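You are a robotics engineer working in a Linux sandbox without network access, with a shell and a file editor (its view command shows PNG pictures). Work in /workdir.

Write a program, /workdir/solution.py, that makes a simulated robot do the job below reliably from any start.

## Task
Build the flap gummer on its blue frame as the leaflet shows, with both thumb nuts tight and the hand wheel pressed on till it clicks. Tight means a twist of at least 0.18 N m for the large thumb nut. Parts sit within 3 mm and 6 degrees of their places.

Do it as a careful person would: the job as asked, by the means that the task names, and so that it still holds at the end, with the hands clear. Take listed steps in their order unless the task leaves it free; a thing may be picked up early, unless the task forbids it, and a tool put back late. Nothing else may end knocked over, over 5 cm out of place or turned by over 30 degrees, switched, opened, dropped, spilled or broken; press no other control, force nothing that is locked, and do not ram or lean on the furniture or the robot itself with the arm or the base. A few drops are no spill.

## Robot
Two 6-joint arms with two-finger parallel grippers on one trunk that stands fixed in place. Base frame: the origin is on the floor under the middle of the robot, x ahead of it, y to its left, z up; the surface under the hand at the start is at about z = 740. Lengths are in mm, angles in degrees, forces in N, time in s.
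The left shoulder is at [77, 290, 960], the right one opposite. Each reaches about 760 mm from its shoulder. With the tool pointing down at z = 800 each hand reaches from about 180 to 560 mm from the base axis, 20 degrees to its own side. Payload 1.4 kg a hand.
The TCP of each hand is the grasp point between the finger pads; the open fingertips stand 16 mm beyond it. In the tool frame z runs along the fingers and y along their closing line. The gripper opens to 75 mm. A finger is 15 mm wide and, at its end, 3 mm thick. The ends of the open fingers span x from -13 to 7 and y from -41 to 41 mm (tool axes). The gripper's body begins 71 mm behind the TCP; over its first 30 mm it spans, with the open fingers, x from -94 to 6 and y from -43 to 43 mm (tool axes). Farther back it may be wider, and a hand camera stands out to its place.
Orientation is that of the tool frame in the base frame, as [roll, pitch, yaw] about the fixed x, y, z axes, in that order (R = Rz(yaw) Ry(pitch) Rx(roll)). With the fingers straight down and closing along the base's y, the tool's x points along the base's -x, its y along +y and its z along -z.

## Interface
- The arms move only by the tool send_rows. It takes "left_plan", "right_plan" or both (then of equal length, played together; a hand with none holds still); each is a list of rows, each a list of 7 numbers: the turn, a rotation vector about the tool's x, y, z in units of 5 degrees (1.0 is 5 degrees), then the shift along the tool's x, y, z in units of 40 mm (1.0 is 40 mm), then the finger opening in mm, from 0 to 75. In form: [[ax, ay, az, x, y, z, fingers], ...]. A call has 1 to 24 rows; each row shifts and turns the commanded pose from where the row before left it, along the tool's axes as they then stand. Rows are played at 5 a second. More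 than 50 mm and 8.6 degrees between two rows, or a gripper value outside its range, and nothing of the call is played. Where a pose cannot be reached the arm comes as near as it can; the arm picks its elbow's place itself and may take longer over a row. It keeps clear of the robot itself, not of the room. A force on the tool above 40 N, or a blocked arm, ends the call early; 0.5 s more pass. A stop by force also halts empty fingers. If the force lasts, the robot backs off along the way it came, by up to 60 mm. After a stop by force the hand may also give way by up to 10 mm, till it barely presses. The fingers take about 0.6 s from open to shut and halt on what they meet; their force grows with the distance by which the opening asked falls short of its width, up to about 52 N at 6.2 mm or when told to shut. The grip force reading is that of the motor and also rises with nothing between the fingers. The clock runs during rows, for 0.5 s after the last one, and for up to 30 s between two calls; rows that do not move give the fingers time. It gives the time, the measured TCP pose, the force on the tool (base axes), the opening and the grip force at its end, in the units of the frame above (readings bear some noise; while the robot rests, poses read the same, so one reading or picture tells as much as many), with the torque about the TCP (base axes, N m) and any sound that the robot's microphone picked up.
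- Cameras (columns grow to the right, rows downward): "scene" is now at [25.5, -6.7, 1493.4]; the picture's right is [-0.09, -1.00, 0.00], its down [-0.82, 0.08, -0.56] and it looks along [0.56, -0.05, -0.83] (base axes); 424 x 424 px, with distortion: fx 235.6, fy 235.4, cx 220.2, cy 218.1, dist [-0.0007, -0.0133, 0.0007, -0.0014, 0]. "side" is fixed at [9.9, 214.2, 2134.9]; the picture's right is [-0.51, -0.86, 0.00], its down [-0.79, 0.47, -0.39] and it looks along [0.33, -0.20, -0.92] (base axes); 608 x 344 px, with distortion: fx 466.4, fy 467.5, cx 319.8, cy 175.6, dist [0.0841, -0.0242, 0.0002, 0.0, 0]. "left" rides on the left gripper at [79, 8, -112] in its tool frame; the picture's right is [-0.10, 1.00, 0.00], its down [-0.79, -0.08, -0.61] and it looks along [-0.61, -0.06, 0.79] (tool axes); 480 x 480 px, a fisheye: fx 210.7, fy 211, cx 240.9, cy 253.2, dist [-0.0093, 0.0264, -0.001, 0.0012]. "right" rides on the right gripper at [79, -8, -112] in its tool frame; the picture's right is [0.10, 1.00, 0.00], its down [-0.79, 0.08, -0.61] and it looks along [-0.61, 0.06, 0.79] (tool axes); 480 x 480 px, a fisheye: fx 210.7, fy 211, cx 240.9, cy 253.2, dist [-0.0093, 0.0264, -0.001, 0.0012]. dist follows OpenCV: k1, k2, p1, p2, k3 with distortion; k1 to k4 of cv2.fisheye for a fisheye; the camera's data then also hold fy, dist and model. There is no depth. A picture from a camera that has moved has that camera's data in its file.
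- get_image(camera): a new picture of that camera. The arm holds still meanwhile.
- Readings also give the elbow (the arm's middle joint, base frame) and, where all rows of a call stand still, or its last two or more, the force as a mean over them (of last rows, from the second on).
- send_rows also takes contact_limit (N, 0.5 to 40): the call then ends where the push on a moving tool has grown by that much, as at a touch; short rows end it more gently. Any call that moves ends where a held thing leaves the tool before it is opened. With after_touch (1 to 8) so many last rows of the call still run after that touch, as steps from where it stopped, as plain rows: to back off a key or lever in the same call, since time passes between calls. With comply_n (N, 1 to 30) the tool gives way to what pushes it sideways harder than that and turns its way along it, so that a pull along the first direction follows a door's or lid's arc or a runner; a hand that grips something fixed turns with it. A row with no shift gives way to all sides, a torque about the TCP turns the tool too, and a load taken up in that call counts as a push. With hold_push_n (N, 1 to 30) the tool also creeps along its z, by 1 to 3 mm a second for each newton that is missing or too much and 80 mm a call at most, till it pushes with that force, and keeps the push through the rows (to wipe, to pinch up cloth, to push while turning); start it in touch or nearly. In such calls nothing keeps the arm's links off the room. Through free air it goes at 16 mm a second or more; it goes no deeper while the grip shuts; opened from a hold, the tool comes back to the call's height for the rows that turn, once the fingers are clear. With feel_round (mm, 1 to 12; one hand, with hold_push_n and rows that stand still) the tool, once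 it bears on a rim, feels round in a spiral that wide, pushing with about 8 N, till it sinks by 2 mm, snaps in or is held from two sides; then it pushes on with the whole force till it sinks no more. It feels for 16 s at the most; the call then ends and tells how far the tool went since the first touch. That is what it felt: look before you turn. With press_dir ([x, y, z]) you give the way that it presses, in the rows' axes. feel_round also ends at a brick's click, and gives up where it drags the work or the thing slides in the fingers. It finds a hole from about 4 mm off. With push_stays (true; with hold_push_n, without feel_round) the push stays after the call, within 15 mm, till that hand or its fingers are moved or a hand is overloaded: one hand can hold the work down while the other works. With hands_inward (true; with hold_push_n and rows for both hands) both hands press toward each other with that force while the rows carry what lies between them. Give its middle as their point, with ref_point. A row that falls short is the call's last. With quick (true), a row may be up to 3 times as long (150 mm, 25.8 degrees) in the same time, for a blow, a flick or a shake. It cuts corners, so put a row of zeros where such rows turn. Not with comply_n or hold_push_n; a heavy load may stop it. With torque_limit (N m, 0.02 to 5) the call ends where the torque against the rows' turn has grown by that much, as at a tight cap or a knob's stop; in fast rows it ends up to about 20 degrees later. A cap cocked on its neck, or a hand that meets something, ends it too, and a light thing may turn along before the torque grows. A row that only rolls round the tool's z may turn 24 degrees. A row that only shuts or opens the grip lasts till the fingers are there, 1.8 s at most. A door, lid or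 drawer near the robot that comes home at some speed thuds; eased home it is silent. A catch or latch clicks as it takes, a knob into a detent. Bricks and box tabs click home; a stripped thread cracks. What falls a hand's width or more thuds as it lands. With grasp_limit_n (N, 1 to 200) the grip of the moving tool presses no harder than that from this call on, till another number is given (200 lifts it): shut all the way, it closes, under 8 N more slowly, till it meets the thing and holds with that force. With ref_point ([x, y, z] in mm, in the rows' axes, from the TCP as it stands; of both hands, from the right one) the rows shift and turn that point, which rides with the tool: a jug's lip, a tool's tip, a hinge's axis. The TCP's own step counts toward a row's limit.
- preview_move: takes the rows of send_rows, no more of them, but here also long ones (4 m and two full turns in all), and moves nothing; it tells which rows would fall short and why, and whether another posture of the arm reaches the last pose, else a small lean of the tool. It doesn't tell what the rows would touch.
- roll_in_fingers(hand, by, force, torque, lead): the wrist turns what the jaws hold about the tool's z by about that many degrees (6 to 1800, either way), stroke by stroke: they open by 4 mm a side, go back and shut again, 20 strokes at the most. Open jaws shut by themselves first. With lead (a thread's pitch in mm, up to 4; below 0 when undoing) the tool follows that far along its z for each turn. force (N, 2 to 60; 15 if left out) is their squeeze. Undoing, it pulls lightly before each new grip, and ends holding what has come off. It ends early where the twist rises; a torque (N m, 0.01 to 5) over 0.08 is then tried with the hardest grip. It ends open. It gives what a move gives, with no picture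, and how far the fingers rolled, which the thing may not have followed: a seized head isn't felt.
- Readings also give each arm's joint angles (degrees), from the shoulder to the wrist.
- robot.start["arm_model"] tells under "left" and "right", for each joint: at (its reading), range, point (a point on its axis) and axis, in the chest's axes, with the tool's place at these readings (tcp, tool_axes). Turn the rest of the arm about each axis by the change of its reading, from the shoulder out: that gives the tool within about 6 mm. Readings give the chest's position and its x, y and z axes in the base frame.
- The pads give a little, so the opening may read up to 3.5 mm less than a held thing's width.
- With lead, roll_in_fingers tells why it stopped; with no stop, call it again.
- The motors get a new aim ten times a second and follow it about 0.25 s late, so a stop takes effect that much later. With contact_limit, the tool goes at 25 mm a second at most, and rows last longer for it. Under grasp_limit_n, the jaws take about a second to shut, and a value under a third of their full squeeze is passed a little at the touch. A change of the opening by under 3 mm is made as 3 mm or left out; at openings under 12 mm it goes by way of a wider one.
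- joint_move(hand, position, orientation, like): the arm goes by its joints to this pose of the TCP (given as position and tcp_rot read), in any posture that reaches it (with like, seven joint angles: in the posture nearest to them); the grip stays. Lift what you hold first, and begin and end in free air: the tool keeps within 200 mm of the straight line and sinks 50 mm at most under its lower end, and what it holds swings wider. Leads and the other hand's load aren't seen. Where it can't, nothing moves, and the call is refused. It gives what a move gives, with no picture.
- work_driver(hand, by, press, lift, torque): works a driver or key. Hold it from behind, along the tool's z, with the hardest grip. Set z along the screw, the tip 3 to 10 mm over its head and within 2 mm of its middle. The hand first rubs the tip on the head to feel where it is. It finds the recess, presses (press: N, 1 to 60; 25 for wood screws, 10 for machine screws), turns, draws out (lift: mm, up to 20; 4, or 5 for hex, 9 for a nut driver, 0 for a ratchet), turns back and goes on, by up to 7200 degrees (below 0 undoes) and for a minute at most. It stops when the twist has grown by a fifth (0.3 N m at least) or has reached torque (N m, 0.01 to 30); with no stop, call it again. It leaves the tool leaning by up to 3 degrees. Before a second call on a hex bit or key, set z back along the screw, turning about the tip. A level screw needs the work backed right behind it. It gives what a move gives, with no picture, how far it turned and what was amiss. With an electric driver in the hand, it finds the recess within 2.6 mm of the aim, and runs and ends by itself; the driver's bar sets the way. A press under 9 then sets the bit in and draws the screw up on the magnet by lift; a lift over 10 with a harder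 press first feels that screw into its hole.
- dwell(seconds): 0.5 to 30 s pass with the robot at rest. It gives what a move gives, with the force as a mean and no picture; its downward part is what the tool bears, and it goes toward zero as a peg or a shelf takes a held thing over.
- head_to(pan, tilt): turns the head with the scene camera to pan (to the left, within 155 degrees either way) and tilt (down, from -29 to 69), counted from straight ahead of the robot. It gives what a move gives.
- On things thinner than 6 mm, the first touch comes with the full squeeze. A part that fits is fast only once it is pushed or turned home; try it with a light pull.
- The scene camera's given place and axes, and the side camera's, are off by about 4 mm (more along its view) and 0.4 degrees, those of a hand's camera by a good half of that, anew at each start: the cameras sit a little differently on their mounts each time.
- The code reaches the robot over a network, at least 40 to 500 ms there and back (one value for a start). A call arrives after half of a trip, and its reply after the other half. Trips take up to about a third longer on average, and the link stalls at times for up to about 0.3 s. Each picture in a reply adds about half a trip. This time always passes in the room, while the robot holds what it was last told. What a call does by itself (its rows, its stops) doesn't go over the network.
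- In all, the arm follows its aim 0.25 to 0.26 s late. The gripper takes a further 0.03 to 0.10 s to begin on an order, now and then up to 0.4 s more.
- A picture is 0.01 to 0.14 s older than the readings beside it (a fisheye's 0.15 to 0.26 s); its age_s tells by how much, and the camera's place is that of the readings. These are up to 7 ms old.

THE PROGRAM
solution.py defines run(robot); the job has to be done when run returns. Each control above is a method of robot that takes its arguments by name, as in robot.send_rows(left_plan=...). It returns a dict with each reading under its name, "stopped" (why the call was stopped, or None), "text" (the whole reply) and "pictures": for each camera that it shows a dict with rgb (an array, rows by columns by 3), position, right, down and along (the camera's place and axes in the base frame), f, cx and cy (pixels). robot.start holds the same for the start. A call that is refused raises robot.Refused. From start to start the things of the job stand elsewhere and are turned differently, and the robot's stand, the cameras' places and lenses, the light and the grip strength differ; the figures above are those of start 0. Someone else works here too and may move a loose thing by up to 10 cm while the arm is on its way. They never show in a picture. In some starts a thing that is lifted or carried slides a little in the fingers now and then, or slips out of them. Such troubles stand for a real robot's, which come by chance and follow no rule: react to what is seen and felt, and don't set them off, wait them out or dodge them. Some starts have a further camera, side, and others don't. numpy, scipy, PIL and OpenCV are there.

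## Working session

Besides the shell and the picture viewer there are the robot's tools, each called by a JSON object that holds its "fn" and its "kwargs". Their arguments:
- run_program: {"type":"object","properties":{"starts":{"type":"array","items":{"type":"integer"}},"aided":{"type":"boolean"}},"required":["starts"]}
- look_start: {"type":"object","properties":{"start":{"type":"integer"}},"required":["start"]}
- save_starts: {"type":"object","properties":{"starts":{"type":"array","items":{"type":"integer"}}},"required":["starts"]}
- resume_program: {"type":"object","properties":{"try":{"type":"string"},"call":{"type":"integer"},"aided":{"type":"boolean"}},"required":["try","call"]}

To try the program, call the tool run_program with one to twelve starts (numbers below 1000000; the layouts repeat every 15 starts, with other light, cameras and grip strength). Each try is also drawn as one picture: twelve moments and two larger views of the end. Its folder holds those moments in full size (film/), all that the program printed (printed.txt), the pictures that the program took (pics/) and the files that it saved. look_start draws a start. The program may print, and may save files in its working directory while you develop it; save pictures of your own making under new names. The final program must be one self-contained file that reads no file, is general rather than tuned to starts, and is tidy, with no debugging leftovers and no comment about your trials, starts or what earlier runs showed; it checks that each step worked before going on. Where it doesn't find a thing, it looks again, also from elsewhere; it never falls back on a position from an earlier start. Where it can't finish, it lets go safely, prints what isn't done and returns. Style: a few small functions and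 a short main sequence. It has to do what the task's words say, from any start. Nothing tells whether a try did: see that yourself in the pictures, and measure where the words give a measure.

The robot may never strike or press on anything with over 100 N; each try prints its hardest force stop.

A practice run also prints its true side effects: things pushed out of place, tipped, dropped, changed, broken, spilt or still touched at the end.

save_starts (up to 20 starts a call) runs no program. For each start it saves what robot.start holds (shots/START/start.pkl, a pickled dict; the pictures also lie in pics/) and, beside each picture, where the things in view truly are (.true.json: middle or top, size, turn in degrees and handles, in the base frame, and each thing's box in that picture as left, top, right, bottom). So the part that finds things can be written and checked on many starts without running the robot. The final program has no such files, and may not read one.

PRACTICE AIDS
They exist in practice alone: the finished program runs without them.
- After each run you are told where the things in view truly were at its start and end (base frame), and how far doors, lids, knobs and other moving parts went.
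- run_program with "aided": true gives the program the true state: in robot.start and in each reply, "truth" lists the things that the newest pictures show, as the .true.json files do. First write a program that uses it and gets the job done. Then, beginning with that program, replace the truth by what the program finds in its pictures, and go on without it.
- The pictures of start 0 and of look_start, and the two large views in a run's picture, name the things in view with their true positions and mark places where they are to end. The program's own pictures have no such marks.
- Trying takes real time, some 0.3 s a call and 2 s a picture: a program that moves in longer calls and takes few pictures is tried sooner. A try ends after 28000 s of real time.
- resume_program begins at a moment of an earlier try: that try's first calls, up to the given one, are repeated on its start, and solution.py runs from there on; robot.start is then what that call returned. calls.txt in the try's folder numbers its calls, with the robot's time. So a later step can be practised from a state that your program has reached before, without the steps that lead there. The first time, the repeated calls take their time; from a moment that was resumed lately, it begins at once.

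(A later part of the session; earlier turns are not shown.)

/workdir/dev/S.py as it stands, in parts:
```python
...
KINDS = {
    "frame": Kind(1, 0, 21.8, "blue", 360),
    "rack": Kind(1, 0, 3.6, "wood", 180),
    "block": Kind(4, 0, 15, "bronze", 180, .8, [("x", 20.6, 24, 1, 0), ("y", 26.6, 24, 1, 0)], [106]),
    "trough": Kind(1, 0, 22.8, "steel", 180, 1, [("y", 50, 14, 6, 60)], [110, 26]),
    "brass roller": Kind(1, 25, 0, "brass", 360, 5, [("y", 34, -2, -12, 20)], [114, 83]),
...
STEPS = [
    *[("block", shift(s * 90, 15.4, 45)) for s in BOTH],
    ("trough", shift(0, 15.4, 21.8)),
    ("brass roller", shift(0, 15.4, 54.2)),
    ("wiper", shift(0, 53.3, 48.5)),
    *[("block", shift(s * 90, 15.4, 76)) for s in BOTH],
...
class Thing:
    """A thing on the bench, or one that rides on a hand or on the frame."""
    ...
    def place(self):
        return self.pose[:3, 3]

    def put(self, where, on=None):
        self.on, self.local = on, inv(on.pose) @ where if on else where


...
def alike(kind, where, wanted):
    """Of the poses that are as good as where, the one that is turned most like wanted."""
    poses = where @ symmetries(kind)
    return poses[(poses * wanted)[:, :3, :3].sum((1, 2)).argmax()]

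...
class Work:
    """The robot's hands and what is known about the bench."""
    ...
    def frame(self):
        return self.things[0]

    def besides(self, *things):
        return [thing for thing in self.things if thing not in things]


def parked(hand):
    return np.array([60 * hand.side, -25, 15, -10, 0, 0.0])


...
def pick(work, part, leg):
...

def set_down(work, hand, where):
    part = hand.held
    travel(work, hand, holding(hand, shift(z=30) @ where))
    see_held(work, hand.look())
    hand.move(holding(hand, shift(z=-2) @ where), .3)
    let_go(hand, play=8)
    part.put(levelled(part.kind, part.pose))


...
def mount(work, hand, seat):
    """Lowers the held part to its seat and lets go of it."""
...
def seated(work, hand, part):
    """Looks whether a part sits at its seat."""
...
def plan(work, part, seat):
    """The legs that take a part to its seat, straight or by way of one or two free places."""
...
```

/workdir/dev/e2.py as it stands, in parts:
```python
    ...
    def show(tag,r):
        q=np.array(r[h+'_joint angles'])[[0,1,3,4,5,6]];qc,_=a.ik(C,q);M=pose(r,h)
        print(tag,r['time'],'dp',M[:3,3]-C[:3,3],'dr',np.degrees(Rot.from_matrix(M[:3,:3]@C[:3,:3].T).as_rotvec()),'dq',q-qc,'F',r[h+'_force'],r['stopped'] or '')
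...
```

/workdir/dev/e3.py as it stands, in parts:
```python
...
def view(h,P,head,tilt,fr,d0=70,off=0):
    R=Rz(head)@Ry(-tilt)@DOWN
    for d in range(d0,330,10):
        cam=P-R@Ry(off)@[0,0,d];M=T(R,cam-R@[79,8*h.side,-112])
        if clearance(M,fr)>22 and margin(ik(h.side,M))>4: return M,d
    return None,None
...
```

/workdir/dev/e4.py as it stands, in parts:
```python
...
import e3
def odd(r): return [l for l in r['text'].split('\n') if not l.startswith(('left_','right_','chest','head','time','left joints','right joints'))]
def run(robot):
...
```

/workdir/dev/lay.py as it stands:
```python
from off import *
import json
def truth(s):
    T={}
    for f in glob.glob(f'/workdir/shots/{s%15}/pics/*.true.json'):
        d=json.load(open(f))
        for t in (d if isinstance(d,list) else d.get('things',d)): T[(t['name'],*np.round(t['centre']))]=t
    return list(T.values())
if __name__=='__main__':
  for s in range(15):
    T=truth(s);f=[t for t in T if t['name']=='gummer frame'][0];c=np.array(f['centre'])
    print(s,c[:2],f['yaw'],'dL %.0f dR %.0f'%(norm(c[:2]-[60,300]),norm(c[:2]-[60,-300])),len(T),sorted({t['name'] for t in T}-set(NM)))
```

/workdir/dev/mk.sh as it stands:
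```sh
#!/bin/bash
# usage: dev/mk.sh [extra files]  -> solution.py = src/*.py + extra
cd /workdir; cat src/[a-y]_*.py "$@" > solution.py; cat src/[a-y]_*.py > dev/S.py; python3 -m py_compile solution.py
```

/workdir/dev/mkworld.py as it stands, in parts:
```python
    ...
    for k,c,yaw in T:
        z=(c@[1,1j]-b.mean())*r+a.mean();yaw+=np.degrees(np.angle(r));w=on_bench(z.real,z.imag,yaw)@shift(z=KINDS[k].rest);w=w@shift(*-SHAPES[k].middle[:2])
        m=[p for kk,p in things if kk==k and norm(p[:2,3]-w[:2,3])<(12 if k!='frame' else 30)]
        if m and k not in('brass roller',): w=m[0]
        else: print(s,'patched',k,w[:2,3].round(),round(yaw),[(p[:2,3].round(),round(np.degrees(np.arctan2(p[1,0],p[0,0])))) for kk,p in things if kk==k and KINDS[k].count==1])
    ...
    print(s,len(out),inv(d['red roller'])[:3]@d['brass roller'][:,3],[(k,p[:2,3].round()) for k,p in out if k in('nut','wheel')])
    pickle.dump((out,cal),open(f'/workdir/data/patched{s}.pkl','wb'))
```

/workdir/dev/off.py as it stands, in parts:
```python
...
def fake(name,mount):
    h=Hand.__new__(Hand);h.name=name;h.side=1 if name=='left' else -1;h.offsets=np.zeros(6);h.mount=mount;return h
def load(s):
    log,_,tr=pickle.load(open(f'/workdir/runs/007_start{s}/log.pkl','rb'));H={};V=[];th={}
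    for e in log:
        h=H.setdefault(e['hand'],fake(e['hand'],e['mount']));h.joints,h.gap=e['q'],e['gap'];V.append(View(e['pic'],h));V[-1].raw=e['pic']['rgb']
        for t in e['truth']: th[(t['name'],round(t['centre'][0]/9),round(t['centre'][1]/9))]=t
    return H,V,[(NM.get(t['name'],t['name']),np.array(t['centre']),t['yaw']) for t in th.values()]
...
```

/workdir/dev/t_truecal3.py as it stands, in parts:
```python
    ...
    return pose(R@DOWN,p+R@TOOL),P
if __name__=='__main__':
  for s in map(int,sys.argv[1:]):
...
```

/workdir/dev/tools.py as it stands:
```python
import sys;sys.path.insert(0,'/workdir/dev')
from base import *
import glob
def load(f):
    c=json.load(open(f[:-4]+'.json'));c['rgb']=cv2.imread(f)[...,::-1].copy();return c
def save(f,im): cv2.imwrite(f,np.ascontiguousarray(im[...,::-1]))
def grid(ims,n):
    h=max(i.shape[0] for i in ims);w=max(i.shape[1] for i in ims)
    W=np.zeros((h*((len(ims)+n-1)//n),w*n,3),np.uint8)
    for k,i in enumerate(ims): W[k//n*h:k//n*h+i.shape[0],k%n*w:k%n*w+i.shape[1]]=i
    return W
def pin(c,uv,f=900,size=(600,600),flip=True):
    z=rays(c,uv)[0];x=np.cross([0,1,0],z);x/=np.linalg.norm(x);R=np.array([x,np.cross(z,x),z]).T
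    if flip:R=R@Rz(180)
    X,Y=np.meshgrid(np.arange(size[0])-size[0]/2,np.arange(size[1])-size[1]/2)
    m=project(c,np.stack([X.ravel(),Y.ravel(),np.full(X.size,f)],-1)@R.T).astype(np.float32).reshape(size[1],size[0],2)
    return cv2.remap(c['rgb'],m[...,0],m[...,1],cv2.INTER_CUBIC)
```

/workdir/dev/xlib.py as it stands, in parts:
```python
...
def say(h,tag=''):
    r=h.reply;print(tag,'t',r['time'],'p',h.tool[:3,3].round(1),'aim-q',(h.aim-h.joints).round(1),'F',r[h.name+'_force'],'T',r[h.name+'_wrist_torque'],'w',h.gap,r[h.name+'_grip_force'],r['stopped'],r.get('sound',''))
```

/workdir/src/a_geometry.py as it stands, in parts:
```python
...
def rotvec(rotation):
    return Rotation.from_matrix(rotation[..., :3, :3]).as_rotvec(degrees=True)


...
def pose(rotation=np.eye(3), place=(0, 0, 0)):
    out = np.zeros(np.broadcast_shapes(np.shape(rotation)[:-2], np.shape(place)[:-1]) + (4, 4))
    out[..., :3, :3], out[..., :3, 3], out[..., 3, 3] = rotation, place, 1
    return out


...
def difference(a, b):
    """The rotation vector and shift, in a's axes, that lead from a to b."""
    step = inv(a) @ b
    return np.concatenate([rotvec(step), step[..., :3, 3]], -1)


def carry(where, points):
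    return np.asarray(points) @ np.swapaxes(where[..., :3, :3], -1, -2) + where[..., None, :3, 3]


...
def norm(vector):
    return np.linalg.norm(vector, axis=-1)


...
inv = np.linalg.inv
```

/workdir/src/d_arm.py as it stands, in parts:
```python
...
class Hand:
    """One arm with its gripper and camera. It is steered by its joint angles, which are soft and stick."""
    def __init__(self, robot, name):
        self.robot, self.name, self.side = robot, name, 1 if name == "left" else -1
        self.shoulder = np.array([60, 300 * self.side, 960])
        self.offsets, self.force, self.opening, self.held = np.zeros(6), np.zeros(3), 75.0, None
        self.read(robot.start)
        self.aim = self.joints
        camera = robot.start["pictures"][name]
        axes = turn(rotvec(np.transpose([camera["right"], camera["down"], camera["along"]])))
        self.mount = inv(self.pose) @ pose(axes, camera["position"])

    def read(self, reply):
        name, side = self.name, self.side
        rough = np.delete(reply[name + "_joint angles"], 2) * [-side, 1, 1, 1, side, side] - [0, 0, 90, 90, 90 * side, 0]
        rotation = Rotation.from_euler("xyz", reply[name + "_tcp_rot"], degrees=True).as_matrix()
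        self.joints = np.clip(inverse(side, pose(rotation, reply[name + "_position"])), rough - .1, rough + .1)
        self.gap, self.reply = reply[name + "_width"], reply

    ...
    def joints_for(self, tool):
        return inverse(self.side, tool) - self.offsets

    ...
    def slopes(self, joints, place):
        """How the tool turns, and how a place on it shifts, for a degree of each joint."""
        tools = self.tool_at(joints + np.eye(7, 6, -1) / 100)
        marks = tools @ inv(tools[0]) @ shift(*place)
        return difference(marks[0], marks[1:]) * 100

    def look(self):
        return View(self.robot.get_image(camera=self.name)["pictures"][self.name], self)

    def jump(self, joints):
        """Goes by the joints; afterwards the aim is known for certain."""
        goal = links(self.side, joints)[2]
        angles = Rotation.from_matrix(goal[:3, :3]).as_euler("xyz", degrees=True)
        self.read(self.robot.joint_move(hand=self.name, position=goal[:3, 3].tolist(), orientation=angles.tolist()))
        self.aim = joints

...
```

```bash
cd /workdir && python3 - <<'E'
s=open('dev/mkworld.py').read()
s=s.replace("yaw+=np.degrees(np.angle(r));","yaw+=np.degrees(np.angle(r))+90*('roller' in k);").replace("if m and k not in('brass roller',): w=m[0]","if m:\n            if KINDS[k].period==360: print('  ',k,difference(w,m[0]).round(1))\n            w=m[0]")
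open('dev/mkworld.py','w').write(s)
E
./py dev/mkworld.py 24 29 17 19 15 16 20
cat > dev/xrun.py <<'E'


# ======== development wrapper: logging, checkpoints, resume
import pickle,os,time,glob,sys
np.set_printoptions(precision=1,suppress=True,linewidth=200)
START=int(os.getcwd().split('start')[-1].split('_')[0])
class Proxy:
    def __init__(s,robot): s.r,s.start,s.Refused,s.n,s.t=robot,robot.start,robot.Refused,0,robot.start['time']
    def __getattr__(s,name):
        def call(**k):
            r=getattr(s.r,name)(**k);s.n+=1;s.t=r.get('time',s.t)
            extra=[l for l in r['text'].split('\n') if not l.startswith(('time','left_','right_','chest','head','right joints','left joints','left camera','right camera')) and name!='get_image']
            if extra: log('   !',name,' | '.join(extra)[:400])
            dump(('call',s.n,name,{a:b for a,b in k.items()},{a:b for a,b in r.items() if a not in('pictures','truth','text')}))
            return r
        return call
LOG=open('log.txt','w');DUMP=open('dump.pkl','wb');PX=None
def log(*a): print(f'[{PX.n:4d} {PX.t:6.1f}]',*a,file=LOG,flush=True)
def dump(x): pickle.dump(x,DUMP);DUMP.flush()
def logged(name,show=lambda r,*a,**k:''):
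    f=globals()[name]
    def g(*a,**k):
        try: r=f(*a,**k)
        except Trouble as e: log(name,'TROUBLE',e);raise
        log(name,show(r,*a,**k));return r
    globals()[name]=g
_track=track
def track(work,view,thing,spread,reach=0,guess=None):
    before=thing.pose;f=_track(work,view,thing,spread,reach,guess);h=view.hand
    rel=inv(work.frame.pose)@f.pose
    log('   fit',thing.kind,'%.2f'%f.share,'moved',difference(before,f.pose),('in frame',np.r_[rotvec(alike(thing.kind,rel,np.eye(4))),rel[:3,3]]) if thing.on else '')
    dump(('fit',PX.n,h.name,view.joints,h.gap,h.offsets,h.mount,thing.kind,before,f.pose,f.share,np.array(spread),[(t.kind,t.pose) for t in work.besides(thing)]));return f
_settle=Hand.settle
def settle(h,goal,place,spread,dip=False,tries=6):
    n=PX.n;_settle(h,goal,place,spread,dip,tries);here=carry(h.pose@inv(goal),place)[0];e=np.r_[rotvec(goal@inv(h.pose)),place-here]
    if dip: J=h.slopes(h.joints,here)[1];e=e-J*e[5]/J[5]
    log('   settle',PX.n-n,'calls, left',e)
Hand.settle=settle
_dip=Hand.dip
def dip(h,place,depth):
    z=h.pose[2,3];_dip(h,place,depth);log('   dip %.1f went %.1f'%(depth,z-h.pose[2,3]),'F',h.reply[h.name+'_force'])
Hand.dip=dip
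_grip=Hand.grip
def grip(h,o): _grip(h,o);log('   grip',o,'->',h.gap,h.reply[h.name+'_grip_force'],'z %.1f'%h.pose[2,3],'F',h.reply[h.name+'_force'])
Hand.grip=grip
def showleg(l): return f"{l.hand.name} w{l.grasp.width} tilt{np.degrees(np.arccos(-l.grasp.tool[2,2])):.0f} c{l.grasp.cost:.1f} {l.source[:2,3]}->{l.target[:2,3]} q{l.hand.joints_for(l.source@l.grasp.tool).round()} q{l.hand.joints_for(l.target@l.grasp.tool).round()}"
logged('plan',lambda r,w,p,s:f'{p.kind} {r[0]:.1f} '+' || '.join(map(showleg,r[1])))
for n_ in('pick','set_down','mount','enter'): logged(n_)
logged('seated',lambda r,*a:r)
def checkpoint(work,tag):
    r=[h.robot for h in work.hands]
    for h in work.hands: h.robot=None
    state=dict(hands=[{k:v for k,v in h.__dict__.items() if k not in('held','reply')} for h in work.hands],tag=tag,n=PX.n,
               things=[(t.kind,t.local,None if t.on is None else 'frame' if t.on is work.frame else t.on.name) for t in work.things],
               more={k:v for k,v in work.__dict__.items() if k not in('hands','things') and not callable(v)})
    pickle.dump(state,open(f'/workdir/data/ck/{START}_{PX.t:.1f}.pkl','wb'));log('CHECKPOINT',tag)
    for h,x in zip(work.hands,r): h.robot=x
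def restore(robot):
    st=pickle.load(open(f'/workdir/data/ck/{START}_{PX.t:.1f}.pkl','rb'));w=Work.__new__(Work);w.hands=[];w.things=[];w.__dict__.update(st['more']);PX.n=st['n']
    for d in st['hands']:
        h=Hand.__new__(Hand);h.__dict__.update(d);h.robot=robot;h.held=None;h.reply=robot.start;w.hands.append(h)
    for k,local,on in st['things']:
        t=Thing(k,local);w.things.append(t)
        if on: t.on=w.frame if on=='frame' else w.hands[on=='right']
        if on and on!='frame': t.on.held=t
    return w,st['tag']
def begin(robot):
    global PX
    PX=Proxy(robot)
    if PX.t>0: return restore(PX)
    return Work(PX),None
def patched(work):
    things,cal=pickle.load(open(f'/workdir/data/patched{START}.pkl','rb'));work.things=[Thing(k,p) for k,p in things]
    for h,(o,m) in zip(work.hands,cal): h.offsets,h.mount=o,m;h.jump(parked(h))
def fake_room(work):
    from scipy.spatial import ConvexHull
    if not hasattr(work,'eq'): work.eq=ConvexHull([t.place[:2] for t in work.things]).equations
    work.room=lambda g:-(g@work.eq[:,:2].T+work.eq[:,2]).max(1)+35
E
mkdir -p data/ck; cat > dev/x3.py <<'E'
def run(robot):
    work,tag=begin(robot)
    if tag is None: patched(work)
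    fake_room(work)
    try:
        for i,(kind,seat) in enumerate(STEPS[:12]):
            while not any(t.on is work.frame and norm(t.local[:3,3]-seat[:3,3])<1 for t in work.things):
                checkpoint(work,i)
                part,(cost,legs)=min(((t,plan(work,t,seat)) for t in work.things if t.kind==kind and not t.on),key=lambda x:x[1][0])
                leg=legs[0];pick(work,part,leg)
                if len(legs)>1: set_down(work,leg.hand,leg.target)
                else: mount(work,leg.hand,inv(work.frame.pose)@leg.target);seated(work,leg.hand,part)
        checkpoint(work,'end')
    except Trouble as e: print('TROUBLE',e)
E
cat > dev/t_plan.py <<'E'
from off import *
import sys
from scipy.spatial import ConvexHull
np.set_printoptions(precision=0)
def showleg(l): return f"{l.hand.name[0]} w{l.grasp.width} t{np.degrees(np.arccos(-l.grasp.tool[2,2])):.0f} {l.source[:2,3]}->{l.target[:2,3]} q{l.hand.joints_for(l.source@l.grasp.tool).round()} q{l.hand.joints_for(l.target@l.grasp.tool).round()}"
def mkwork(things):
    w=Work.__new__(Work);w.things=[Thing(k,p) for k,p in things];w.hands=[]
    for n in('left','right'):
        h=fake(n,np.eye(4));h.shoulder=np.array([60,300*h.side,960]);h.held=None;w.hands.append(h)
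    eq=ConvexHull([t.place[:2] for t in w.things]).equations;w.room=lambda g:-(g@eq[:,:2].T+eq[:,2]).max(1)+35
    return w
if __name__=='__main__':
  for s in map(int,sys.argv[1:]):
    w=mkwork(pickle.load(open(f'/workdir/data/patched{s}.pkl','rb'))[0])
    for kind,seat in STEPS:
        if kind=='wheel': continue
        t0=time.time();part,(cost,legs)=min(((t,plan(w,t,seat)) for t in w.things if t.kind==kind and not t.on),key=lambda x:x[1][0])
        print(s,kind,'%.1fs c%.0f'%(time.time()-t0,cost),' || '.join(map(showleg,legs)));part.put(w.frame.pose@seat,w.frame)
E
dev/mk.sh; ./py dev/t_plan.py 24
```

```text
   frame [0.  0.  0.4 0.5 4.6 0. ]
24 patched brass roller [258. 627.] -24 [(array([ 368., -594.]), 91)]
24 patched red roller [291. 700.] -24 [(array([308., 694.]), 155)]
   wiper [ 0.   0.   0.5 -1.8  4.   0. ]
24 21 [ -0.58 -80.01   0.  ] [('nut', array([547., 192.])), ('nut', array([549., -16.])), ('wheel', array([589., 414.]))]
   frame [ 0.   0.  -0.9 -3.2  0.4  0. ]
29 patched block [ 280. -280.] 29 []
   brass roller [ 0.   0.  -0.9 -5.2  4.5  0. ]
29 patched wiper [298. 142.] -97 [(array([277., 150.]), 82)]
29 patched cap [ 396. -327.] -5 []
29 21 [ 1.79 83.11  0.  ] [('nut', array([ 418., -470.])), ('wheel', array([ 290., -616.])), ('nut', array([ 495., -669.]))]
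   frame [ 0.   0.   0.9 -5.  -0.8  0. ]
17 patched block [ 294. -439.] 24 []
   brass roller [ 0.   0.  -0.4 -4.8 -3.4  0. ]
17 patched trough [379.  42.] 87 [(array([425.,  40.]), 88)]
   wiper [ 0.   0.  -0.3  0.7  4.8  0. ]
17 patched cap [ 705. -550.] 83 []
17 patched buffer [261. -33.] 26 []
17 21 [ 1.49 81.38  0.  ] [('nut', array([ 446., -378.])), ('nut', array([ 331., -664.])), ('wheel', array([ 292., -161.]))]
   frame [ 0.   0.  -0.8 -0.7 -0.8  0. ]
   brass roller [ 0.   0.  -2.2 -4.4  1.3  0. ]
19 patched trough [748. 128.] 55 [(array([ 198., -507.]), 89)]
   wiper [ 0.   0.  -1.   0.9 -4.5  0. ]
19 21 [ 1.29 81.85  0.  ] [('nut', array([ 298., -377.])), ('wheel', array([ 391., -481.])), ('nut', array([ 328., -328.]))]
   frame [0.  0.  0.1 0.9 0.8 0. ]
15 patched brass roller [626. 371.] 242 [(array([634., 389.]), -117)]
   wiper [ 0.   0.  -0.4 -1.9  7.6  0. ]
15 21 [-0.72 79.48  0.  ] [('nut', array([ 392., -329.])), ('nut', array([ 526., -252.])), ('wheel', array([ 406., -482.]))]
   frame [0.  0.  0.1 1.1 1.3 0. ]
16 patched brass roller [550. 280.] -88 [(array([514., 261.]), -87)]
16 patched red roller [630. 283.] -88 [(array([629., 301.]), 93)]
   wiper [ 0.   0.   0.7 -1.2 -3.7  0. ]
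16 patched cap [ 443. -266.] -58 []
16 21 [  0.14 -79.34   0.  ] [('nut', array([ 654., -258.])), ('wheel', array([ 386., -164.])), ('nut', array([ 738., -402.]))]
   frame [0.  0.  0.7 0.1 0.3 0. ]
20 patched brass roller [567. 283.] -90 [(array([636., 602.]), 60)]
   wiper [ 0.   0.  -0.1 -0.2 -2.6  0. ]
20 patched cap [ 406. -379.] -156 []
20 21 [-1.84 80.9   0.  ] [('nut', array([ 551., -185.])), ('nut', array([ 496., -444.])), ('wheel', array([ 560., -304.]))]
24 block 0.0s c9 l w20.6 t10 [492. 533.]->[371. 467.] q[ 27.  60. -29. -33. -10. -74.] q[ 29.  27.  19. -56.   3.  15.]
24 block 0.0s c10 l w20.6 t10 [272. 253.]->[496. 337.] q[-12.  10.  57. -77.   2.  10.] q[  6.  43.  -8. -43.   6.  38.]
24 trough 0.0s c11 l w50 t20 [152. 536.]->[434. 402.] q[ 65.  15.  55. -81.  17.  56.] q[ 18.  33.  17. -60. -18. -63.]
24 brass roller 0.1s c11 l w34 t10 [258. 627.]->[434. 402.] q[ 57.  38.  13. -53. -10. -81.] q[ 10.  26.  27. -71.  -0. -58.]
24 wiper 0.0s c10 l w8.2 t10 [ 29. 501.]->[461. 429.] q[100.   9.  61. -79.   5.  31.] q[ 16.  40.  -2. -42.  -9. -62.]
24 block 0.0s c10 l w20.6 t0 [252. 381.]->[371. 467.] q[ 12.  12.  57. -68.  -0. -68.] q[ 30.  32.   4. -36.  -0.  14.]
24 block 0.0s c11 l w20.6 t20 [547. 481.]->[496. 337.] q[ 18.  69. -47. -24.  20.  85.] q[  3.  34.   1. -50.  13.  39.]
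24 red roller 0.0s c9 l w27.8 t10 [291. 700.]->[434. 402.] q[ 59.  53. -15. -39. -10. -82.] q[ 14.  32.   7. -44.  -9. -60.]
24 cap 0.0s c10 l w22 t10 [392. 235.]->[371. 467.] q[-13.  33.  27. -61. -10. -79.] q[ 29.  22.  14. -46.   3.  15.]
24 cap 0.0s c11 l w22 t30 [614. 155.]->[496. 337.] q[-13.  62. -26. -65.  -7. -13.] q[  0.  26.  10. -59.  20.  39.]
24 buffer 0.4s c12 l w18 t20 [505. 250.]->[386. 481.] q[ -8.  45.   4. -65.  13.  39.] q[ 28.  17.  20. -56.   5.  15.]
24 buffer 0.2s c12 l w18 t30 [463.  45.]->[510. 351.] q[-36.  45.   7. -76.  18.  35.] q[  2.  29.   5. -57.  19.  38.]
24 nut 0.1s c9 l w25 t20 [547. 192.]->[386. 481.] q[-12.  53. -11. -62.  -0.  -0.] q[ 31.  18.  15. -47. -15. -46.]
24 nut 0.0s c10 l w25 t30 [549. -16.]->[510. 351.] q[-33.  64. -30. -64.   2.   3.] q[  4.  26.   7. -60.  12.  22.]
24 table 0.0s cinf 
24 fence 0.4s c17 l w14 t45 [673.  61.]->[350. 414.] q[-24.  76. -48. -71.  16.  17.] q[  12.   -1.   64. -104.   22.   23.]
24 fence 0.6s c33 l w51.6 t0 [545. 323.]->[420. 180.] q[ -0.  72. -47. -24.  -0. -37.] q[-20.  47.   1. -48.  -0. -10.] || l w14 t20 [420. 180.]->[441. 318.] q[-21.  38.  17. -58.  20.  81.] q[  1.  25.  20. -59.  14.  41.]
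```

```bash
cd /workdir && dev/mk.sh dev/xrun.py dev/x3.py
```

```text
(no output)
```

{"fn": "run_program", "kwargs": {"starts": [24]}}

```text
start 24: the program ran to its end; ended at 312 s after 196 calls; force stops 0; side effects: gummer trough is still touched; picture: runs/011_start24/film.png
truly, at the start (base frame, mm): gummer frame middle [423.0, 399.0, 809.0], turned -45.0 degrees; bearing block middle [255.0, 387.0, 756.0], turned -144.0 degrees; bearing block middle [550.0, 494.0, 756.0], turned -164.0 degrees; bearing block middle [280.0, 260.0, 756.0], turned 89.0 degrees; bearing block middle [491.0, 544.0, 756.0], turned -136.0 degrees; brass gumming roller middle [263.0, 629.0, 766.0], turned -112.0 degrees; red pressure roller middle [286.0, 706.0, 766.0], turned -112.0 degrees; paste trough middle [153.0, 540.0, 751.0], turned -56.0 degrees; wiper bar middle [37.0, 510.0, 751.0], turned 133.0 degrees; feed table middle [792.0, 302.0, 757.0], turned -48.0 degrees; guide fence middle [552.0, 338.0, 748.0], turned 129.0 degrees; cap plate middle [400.0, 245.0, 744.0], turned 179.0 degrees; rubber buffer middle [476.0, 56.0, 745.0], turned -151.0 degrees; guide fence middle [688.0, 77.0, 748.0], turned -90.0 degrees; cap plate middle [625.0, 171.0, 744.0], turned 63.0 degrees; large thumb nut middle [565.0, -4.0, 746.0], turned -171.0 degrees
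truly, at the end (base frame, mm): gummer frame middle [423.0, 399.0, 809.0], turned -45.0 degrees; bearing block middle [255.0, 387.0, 756.0], turned -144.0 degrees; bearing block middle [550.0, 494.0, 756.0], turned -164.0 degrees; bearing block middle [497.0, 345.0, 802.0], turned 135.0 degrees; bearing block middle [369.0, 473.0, 802.0], turned 135.0 degrees; brass gumming roller middle [263.0, 629.0, 766.0], turned -112.0 degrees; red pressure roller middle [286.0, 706.0, 766.0], turned -112.0 degrees; paste trough middle [429.0, 409.0, 782.0], turned 136.0 degrees; wiper bar middle [37.0, 510.0, 751.0], turned 133.0 degrees; feed table middle [792.0, 302.0, 757.0], turned -48.0 degrees; guide fence middle [552.0, 338.0, 748.0], turned 129.0 degrees; cap plate middle [400.0, 245.0, 744.0], turned 179.0 degrees; guide fence middle [688.0, 77.0, 748.0], turned -90.0 degrees; cap plate middle [625.0, 171.0, 744.0], turned 63.0 degrees; large thumb nut middle [565.0, -4.0, 746.0], turned -171.0 degrees; large thumb nut middle [557.0, 207.0, 746.0], turned 158.0 degrees
TROUBLE the trough does not go in
```

```bash
cd /workdir; cat $(ls -d runs/*_start24 | tail -1)/log.txt | cut -c1-220
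```

```text
[   2    3.3] CHECKPOINT 0
[   2    3.3] plan block 10.1 left w20.6 tilt0 c0.0 [251.5 381.4]->[371.3 467.2] q[ 14.  12.  56. -69.   0. -71.] q[ 31.  36.   6. -42.   0.  11.]
[   2    3.3] plan block 11.0 left w20.6 tilt0 c0.0 [547.1 481.1]->[371.3 467.2] q[ 17.  70. -48. -23.   0. -95.] q[ 31.  36.   6. -42.   0.  11.]
[   2    3.3] plan block 9.5 left w20.6 tilt0 c0.0 [272.5 252.7]->[371.3 467.2] q[ -9.  19.  46. -66.   0.   6.] q[ 31.  36.   6. -42.   0.  11.]
[   2    3.3] plan block 9.4 left w20.6 tilt0 c0.0 [491.7 533.4]->[371.3 467.2] q[ 35.  59. -26. -34.   0.  97.] q[ 31.  36.   6. -42.   0.  11.]
[   5    9.6]    fit block 0.64 moved [ 0.4 -0.4  0.2 -0.6 -4.4  1.5] 
[   8   15.4]    settle 2 calls, left [-0.7  0.7 -0.4  0.7 -1.  -0.5]
[   9   16.9]    grip 0 -> 20.3 53.9 z 774.8 F [0.5, 0.4, 0.0]
[  10   19.1] pick 
[  13   25.4]    fit block 0.70 moved [ 1.3  0.  -0.3 -0.   0.9  1.3] ('in frame', array([  0.2,   0.2,  -0.1, -92.6,  12.7, 136.7]))
[  13   25.4]    fit frame 0.55 moved [ 0.2  0.6  0.1  2.2 -7.7  1. ] 
[  15   28.0]    fit block 0.68 moved [-0.1  0.1 -0.1 -0.   0.1 -0.3] ('in frame', array([ -0.1,   0.2,  -0.2, -92. ,  15.2, 113.3]))
[  15   28.0]    fit frame 0.56 moved [-0.2  0.1 -0.1 -0.3 -0.9  0.2] 
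[  19   34.1]    settle 4 calls, left [ 0.5 -0.4 -0.2 -0.  -0.3  0. ]
[  20   36.9]    dip 15.8 went 15.4 F [-0.5, 0.7, -0.8]
[  20   36.9] enter 
[  22   41.4]    grip 27.3 -> 27.4 0.0 z 818.9 F [1.4, 0.7, 0.3]
[  23   44.2] mount 
[  24   44.2]    fit frame 0.56 moved [-0.2 -0.3 -0.3 -0.3  1.5 -0.6] 
[  24   44.2]    fit block 0.65 moved [ 0.6 -0.   0.4 -0.7 -1.4  0.8] ('in frame', array([  0.6,  -0. ,   0.4, -90.7,  14. ,  45.8]))
[  24   44.2] seated True
[  24   44.2] CHECKPOINT 1
[  24   44.2] plan block 10.4 left w20.6 tilt10 c0.1 [251.5 381.4]->[491.9 330.8] q[ 28.   9.  58. -67.  10.  96.] q[  6.  43.  -8. -43.   7.  35.]
[  24   44.2] plan block 11.3 left w20.6 tilt20 c0.4 [547.1 481.1]->[491.9 330.8] q[ 20.  70. -47. -25.  20.  83.] q[  4.  37.   4. -56.  13.  37.]
[  24   44.2] plan block 10.3 left w20.6 tilt10 c0.1 [272.5 252.7]->[491.9 330.8] q[-11.  11.  57. -78.   2.   7.] q[  6.  43.  -8. -43.   7.  35.]
[  26   48.2]    fit block 0.71 moved [ 0.2  0.1 -0.3 -1.   1.1 -1. ] 
[  30   55.4]    settle 3 calls, left [-0.1 -0.4 -0.3  1.3 -0.4 -2. ]
[  31   56.8]    grip 0 -> 20.3 54.1 z 774.4 F [1.5, 0.1, -0.2]
[  32   59.1] pick 
[  34   63.3]    fit block 0.76 moved [-0.1 -0.2 -0.2  0.1  1.3 -0.4] ('in frame', array([  0.1,  -0.3,  -0.4,  91.1,  15.5, 141.1]))
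[  34   63.3]    fit frame 0.54 moved [ 0.3 -0.1  0.6  0.4  1.1  2.2] 
[  36   65.8]    fit block 0.68 moved [ 0.3 -0.2  0.   0.  -0.5  0.8] ('in frame', array([  0.3,  -0.2,  -0.2,  90.9,  14.2, 122.3]))
[  36   65.8]    fit frame 0.56 moved [ 0.1  0.1 -0.1  0.1 -0.3 -0.2] 
[  42   74.8]    settle 6 calls, left [-0.3 -1.6 -0.6  1.6  0.3  0. ]
[  43   74.8]    fit block 0.68 moved [-0.5  0.1 -0.3  0.1  0.2 -0.6] ('in frame', array([  0.4,  -0.1,   0.3,  91.7,  17.4, 123.1]))
[  43   74.8]    fit frame 0.56 moved [-0.  -0.1 -0.1  0.9 -0.4  0.2] 
[  45   77.9]    settle 2 calls, left [ 0.  -1.7 -1.7  0.4 -0.1  0. ]
[  46   81.4]    dip 26.3 went 17.7 F [-4.6, 0.7, -1.0]
[  48   83.3]    fit block 0.66 moved [ 0.  -0.1  0.   0.   0.2 -0.3] ('in frame', array([ -0.4,   0.2,   0.1,  90. ,  15.4, 114.4]))
[  48   83.3]    fit frame 0.55 moved [ 0.   0.1 -0.  -0.1  0.1  0.2] 
[  54   92.2]    settle 6 calls, left [ 0.3 -1.4 -0.3  1.2 -0.   0. ]
[  55   95.2]    dip 18.1 went 8.9 F [-3.0, 0.4, -1.2]
[  57   96.9]    fit block 0.67 moved [-0.1 -0.1 -0.1 -0.  -0.5  0.5] ('in frame', array([ -0.4,   0.2,   0.2,  89.5,  14.9, 114.6]))
[  57   96.9]    fit frame 0.56 moved [ 0.   0.1  0.1 -0.5  0.1 -0.2] 
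[  63  106.1]    settle 6 calls, left [ 0.3 -1.3  0.8  1.4 -0.   0. ]
[  64  106.1]    fit block 0.66 moved [ 0.6 -0.1  0.  -0.  -0.2  0.6] ('in frame', array([  0.5,  -0.3,  -0.7,  91.3,  16.1, 116.6]))
[  64  106.1]    fit frame 0.56 moved [-0.  -0.2 -0.1  0.8 -0.1  0.3] 
[  68  112.1]    settle 4 calls, left [ 0.1 -0.6 -0.4  0.1 -0.3  0. ]
[  69  115.4]    dip 20.5 went 17.5 F [-0.2, 0.1, -1.5]
[  69  115.4] enter 
[  71  119.8]    grip 27.3 -> 27.4 0.1 z 823.6 F [0.4, 0.4, -0.5]
[  72  122.7] mount 
[  73  122.7]    fit frame 0.57 moved [-0.1  0.  -0.1 -1.1  0.2 -0.1] 
[  73  122.7]    fit block 0.58 moved [-0.2 -0.3  0.2  0.6  1.  -2.1] ('in frame', array([-0.2, -0.3,  0.2, 90.6, 16.4, 42.9]))
[  73  122.7] seated True
[  73  122.7] CHECKPOINT 2
[  73  122.7] plan trough 11.1 left w50 tilt20 c0.4 [151.7 536.3]->[430.5 396.1] q[ 66.  15.  54. -81.  17.  54.] q[ 19.  33.  18. -61. -17. -65.]
[  75  128.1]    fit trough 0.63 moved [-0.8  0.7 -0.5  3.  -1.4  0.7] 
[  79  135.3]    settle 3 calls, left [-0.6  0.3 -0.2  0.1 -0.8 -2.8]
[  80  136.9]    grip 0 -> 49.4 54.4 z 766.8 F [1.0, 0.8, 0.3]
[  81  139.2] pick 
[  84  147.9]    fit trough 0.45 moved [-0.2 -1.  -0.1 -2.  -0.   1.8] ('in frame', array([ -0.7,  -0.4,   0.1,  -5. ,  12.1, 142.9]))
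[  84  147.9]    fit frame 0.47 moved [ 0.1  0.1 -0.1  0.6 -0.6 -1.8] 
[  86  150.5]    fit trough 0.52 moved [-0.1 -0.1 -0.1  0.2 -0.  -0.2] ('in frame', array([ -0.4,   0.1,  -0. ,  -2.1,  14.2, 120.2]))
[  86  150.5]    fit frame 0.49 moved [-0.2 -0.  -0.   0.3  0.3 -0.1] 
[  92  159.5]    settle 6 calls, left [ 0.6 -1.2  0.   3.2  0.4  0. ]
[  93  159.5]    fit trough 0.49 moved [-0.1 -0.   0.   0.1 -0.  -0. ] ('in frame', array([  0.1,  -0.4,  -0. ,  -0.6,  15.4, 120.6]))
[  93  159.5]    fit frame 0.49 moved [ 0.1 -0.1  0.  -0.  -0.2 -0.1] 
[  99  168.5]    settle 6 calls, left [ 0.6 -1.4 -0.1  2.8 -0.1  0. ]
[ 100  171.5]    dip 20.0 went 16.2 F [0.1, -1.0, -0.5]
[ 100  171.5] enter 
[ 102  174.6]    fit trough 0.53 moved [ 0.1  3.5 -0.  -1.1 -0.   0.4] ('in frame', array([-0.7,  4.3,  0.4, -5.9,  9.5, 69.1]))
[ 102  174.6]    fit frame 0.46 moved [-0.1  0.   0.1 -1.2  1.1 -1. ] 
[ 108  183.7]    settle 6 calls, left [ 0.7 -4.8 -0.2  3.8 -0.1  0. ]
[ 109  183.7]    fit trough 0.54 moved [ 0.   2.  -0.1 -0.5  0.   0.1] ('in frame', array([ 2.8,  1.5,  0.2,  4.9, 29.8, 75.9]))
[ 109  183.7]    fit frame 0.51 moved [ 0.1 -0.   0.   0.4  0.   2.5] 
[ 115  192.9]    settle 6 calls, left [ 1.  -5.2 -0.1  3.3 -1.1  0. ]
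[ 116  198.3]    dip 56.4 went 45.1 F [-1.4, -0.1, 1.5]
[ 118  200.6]    fit trough 0.62 moved [-0.   0.1 -0.  -1.1  0.1  0.3] ('in frame', array([-0.9,  0.8,  0.1, -4.5, 10.3, 33.6]))
[ 118  200.6]    fit frame 0.47 moved [ 0.2 -0.3  0.1  0.3  0.1  0.5] 
[ 124  209.7]    settle 6 calls, left [ 0.1 -0.7 -0.1  2.6  0.2  0. ]
[ 125  209.7]    fit trough 0.56 moved [ 0.4 -0.3  0.2  0.3  0.  -0.3] ('in frame', array([ 0.8, -0.3,  0.3,  0.2, 16.8, 32.9]))
[ 125  209.7]    fit frame 0.43 moved [-0.1  0.1 -0.  -0.1 -0.  -0.2] 
[ 131  218.6]    settle 6 calls, left [ 0.   0.  -0.1  2.5  0.4  0. ]
[ 132  221.5]    dip 15.3 went 6.6 F [0.5, 0.1, 0.0]
[ 134  223.1]    fit trough 0.64 moved [-0.3  0.1 -0.2 -0.2 -0.   0.2] ('in frame', array([-1.3,  0.6, -0.2, -2.7,  9.2, 32.9]))
[ 134  223.1]    fit frame 0.47 moved [-0.  -0.1 -0.2  0.9 -0.5  0.2] 
[ 140  232.0]    settle 6 calls, left [ 0.6 -0.7  0.   2.9  0.1 -0. ]
[ 141  232.0]    fit trough 0.58 moved [ 0.2 -0.   0.1 -0.1  0.1  0. ] ('in frame', array([ 0.4, -0.5,  0.1,  0.4, 17. , 33.9]))
[ 141  232.0]    fit frame 0.47 moved [ 0.   0.1  0.  -0.6  0.6  0. ] 
[ 147  241.2]    settle 6 calls, left [ 0.6 -0.7 -0.1  5.5  1.1  0. ]
[ 148  244.0]    dip 14.5 went 4.7 F [-0.9, -0.1, 1.9]
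[ 150  245.7]    fit trough 0.63 moved [-0.2  0.1 -0.1  0.  -0.1  0. ] ('in frame', array([-1.2,  0.7,  0. , -4.6,  9.5, 32.3]))
[ 150  245.7]    fit frame 0.47 moved [-0.1 -0.1 -0.   0.  -0.4  0.1] 
[ 156  254.8]    settle 6 calls, left [ 0.  -0.4  0.1  3.   1.5  0. ]
[ 157  254.8]    fit trough 0.59 moved [ 0.2  0.1 -0.2 -0.2  0.   0.1] ('in frame', array([ 0.7, -0. , -0.2, -0.8, 14.9, 31.6]))
[ 157  254.8]    fit frame 0.46 moved [ 0.   0.  -0.1  0.8 -0.2  0. ] 
[ 163  263.7]    settle 6 calls, left [-0.2 -0.1  0.   2.7  0.5  0. ]
[ 164  266.6]    dip 14.0 went 4.9 F [-0.4, -0.5, -1.4]
[ 166  268.2]    fit trough 0.62 moved [-0.2  0.1  0.  -0.1  0.1  0.1] ('in frame', array([-0.5,  0.4,  0.2, -3.2, 12.2, 35.2]))
[ 166  268.2]    fit frame 0.44 moved [ 0.  -0.   0.1 -0.4  0.1 -0.2] 
[ 172  277.2]    settle 6 calls, left [ 0.8 -0.7 -0.1  4.8  0.5  0. ]
[ 173  277.2]    fit trough 0.61 moved [ 0.1  0.1  0.1 -0.3  0.1  0.1] ('in frame', array([ 0.5, -0.7,  0.2,  0.5, 16.3, 36.2]))
[ 173  277.2]    fit frame 0.45 moved [ 0.1  0.1  0.1 -0.7  0.4  0.2] 
[ 179  286.2]    settle 6 calls, left [ 0.7 -0.1 -0.1  3.2  0.3  0. ]
[ 180  289.3]    dip 18.0 went 7.4 F [0.4, -0.2, 0.9]
[ 182  291.0]    fit trough 0.58 moved [-0.1 -0.2 -0.   0.5 -0.2 -0.3] ('in frame', array([-0.6,  0.5,  0.1, -4. , 10.4, 35.5]))
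[ 182  291.0]    fit frame 0.41 moved [ 0.  -0.2 -0.1  0.9 -0.4  0.1] 
[ 188  300.0]    settle 6 calls, left [-0.2 -0.5 -0.4  2.8 -0.1  0. ]
[ 189  300.0]    fit trough 0.64 moved [ 0.1  0.1  0.  -0.4  0.1  0.2] ('in frame', array([ 1.2, -0.1,  0.4, -2. , 18. , 35.9]))
[ 189  300.0]    fit frame 0.48 moved [ 0.   0.1  0.1 -0.3  0.6 -0.1] 
[ 195  309.0]    settle 6 calls, left [-0.1 -0.6 -0.2  4.4  0.7  0. ]
[ 196  312.0]    dip 18.3 went 8.4 F [-1.4, -0.1, 1.2]
[ 196  312.0] enter TROUBLE the trough does not go in
[ 196  312.0] mount TROUBLE the trough does not go in
```

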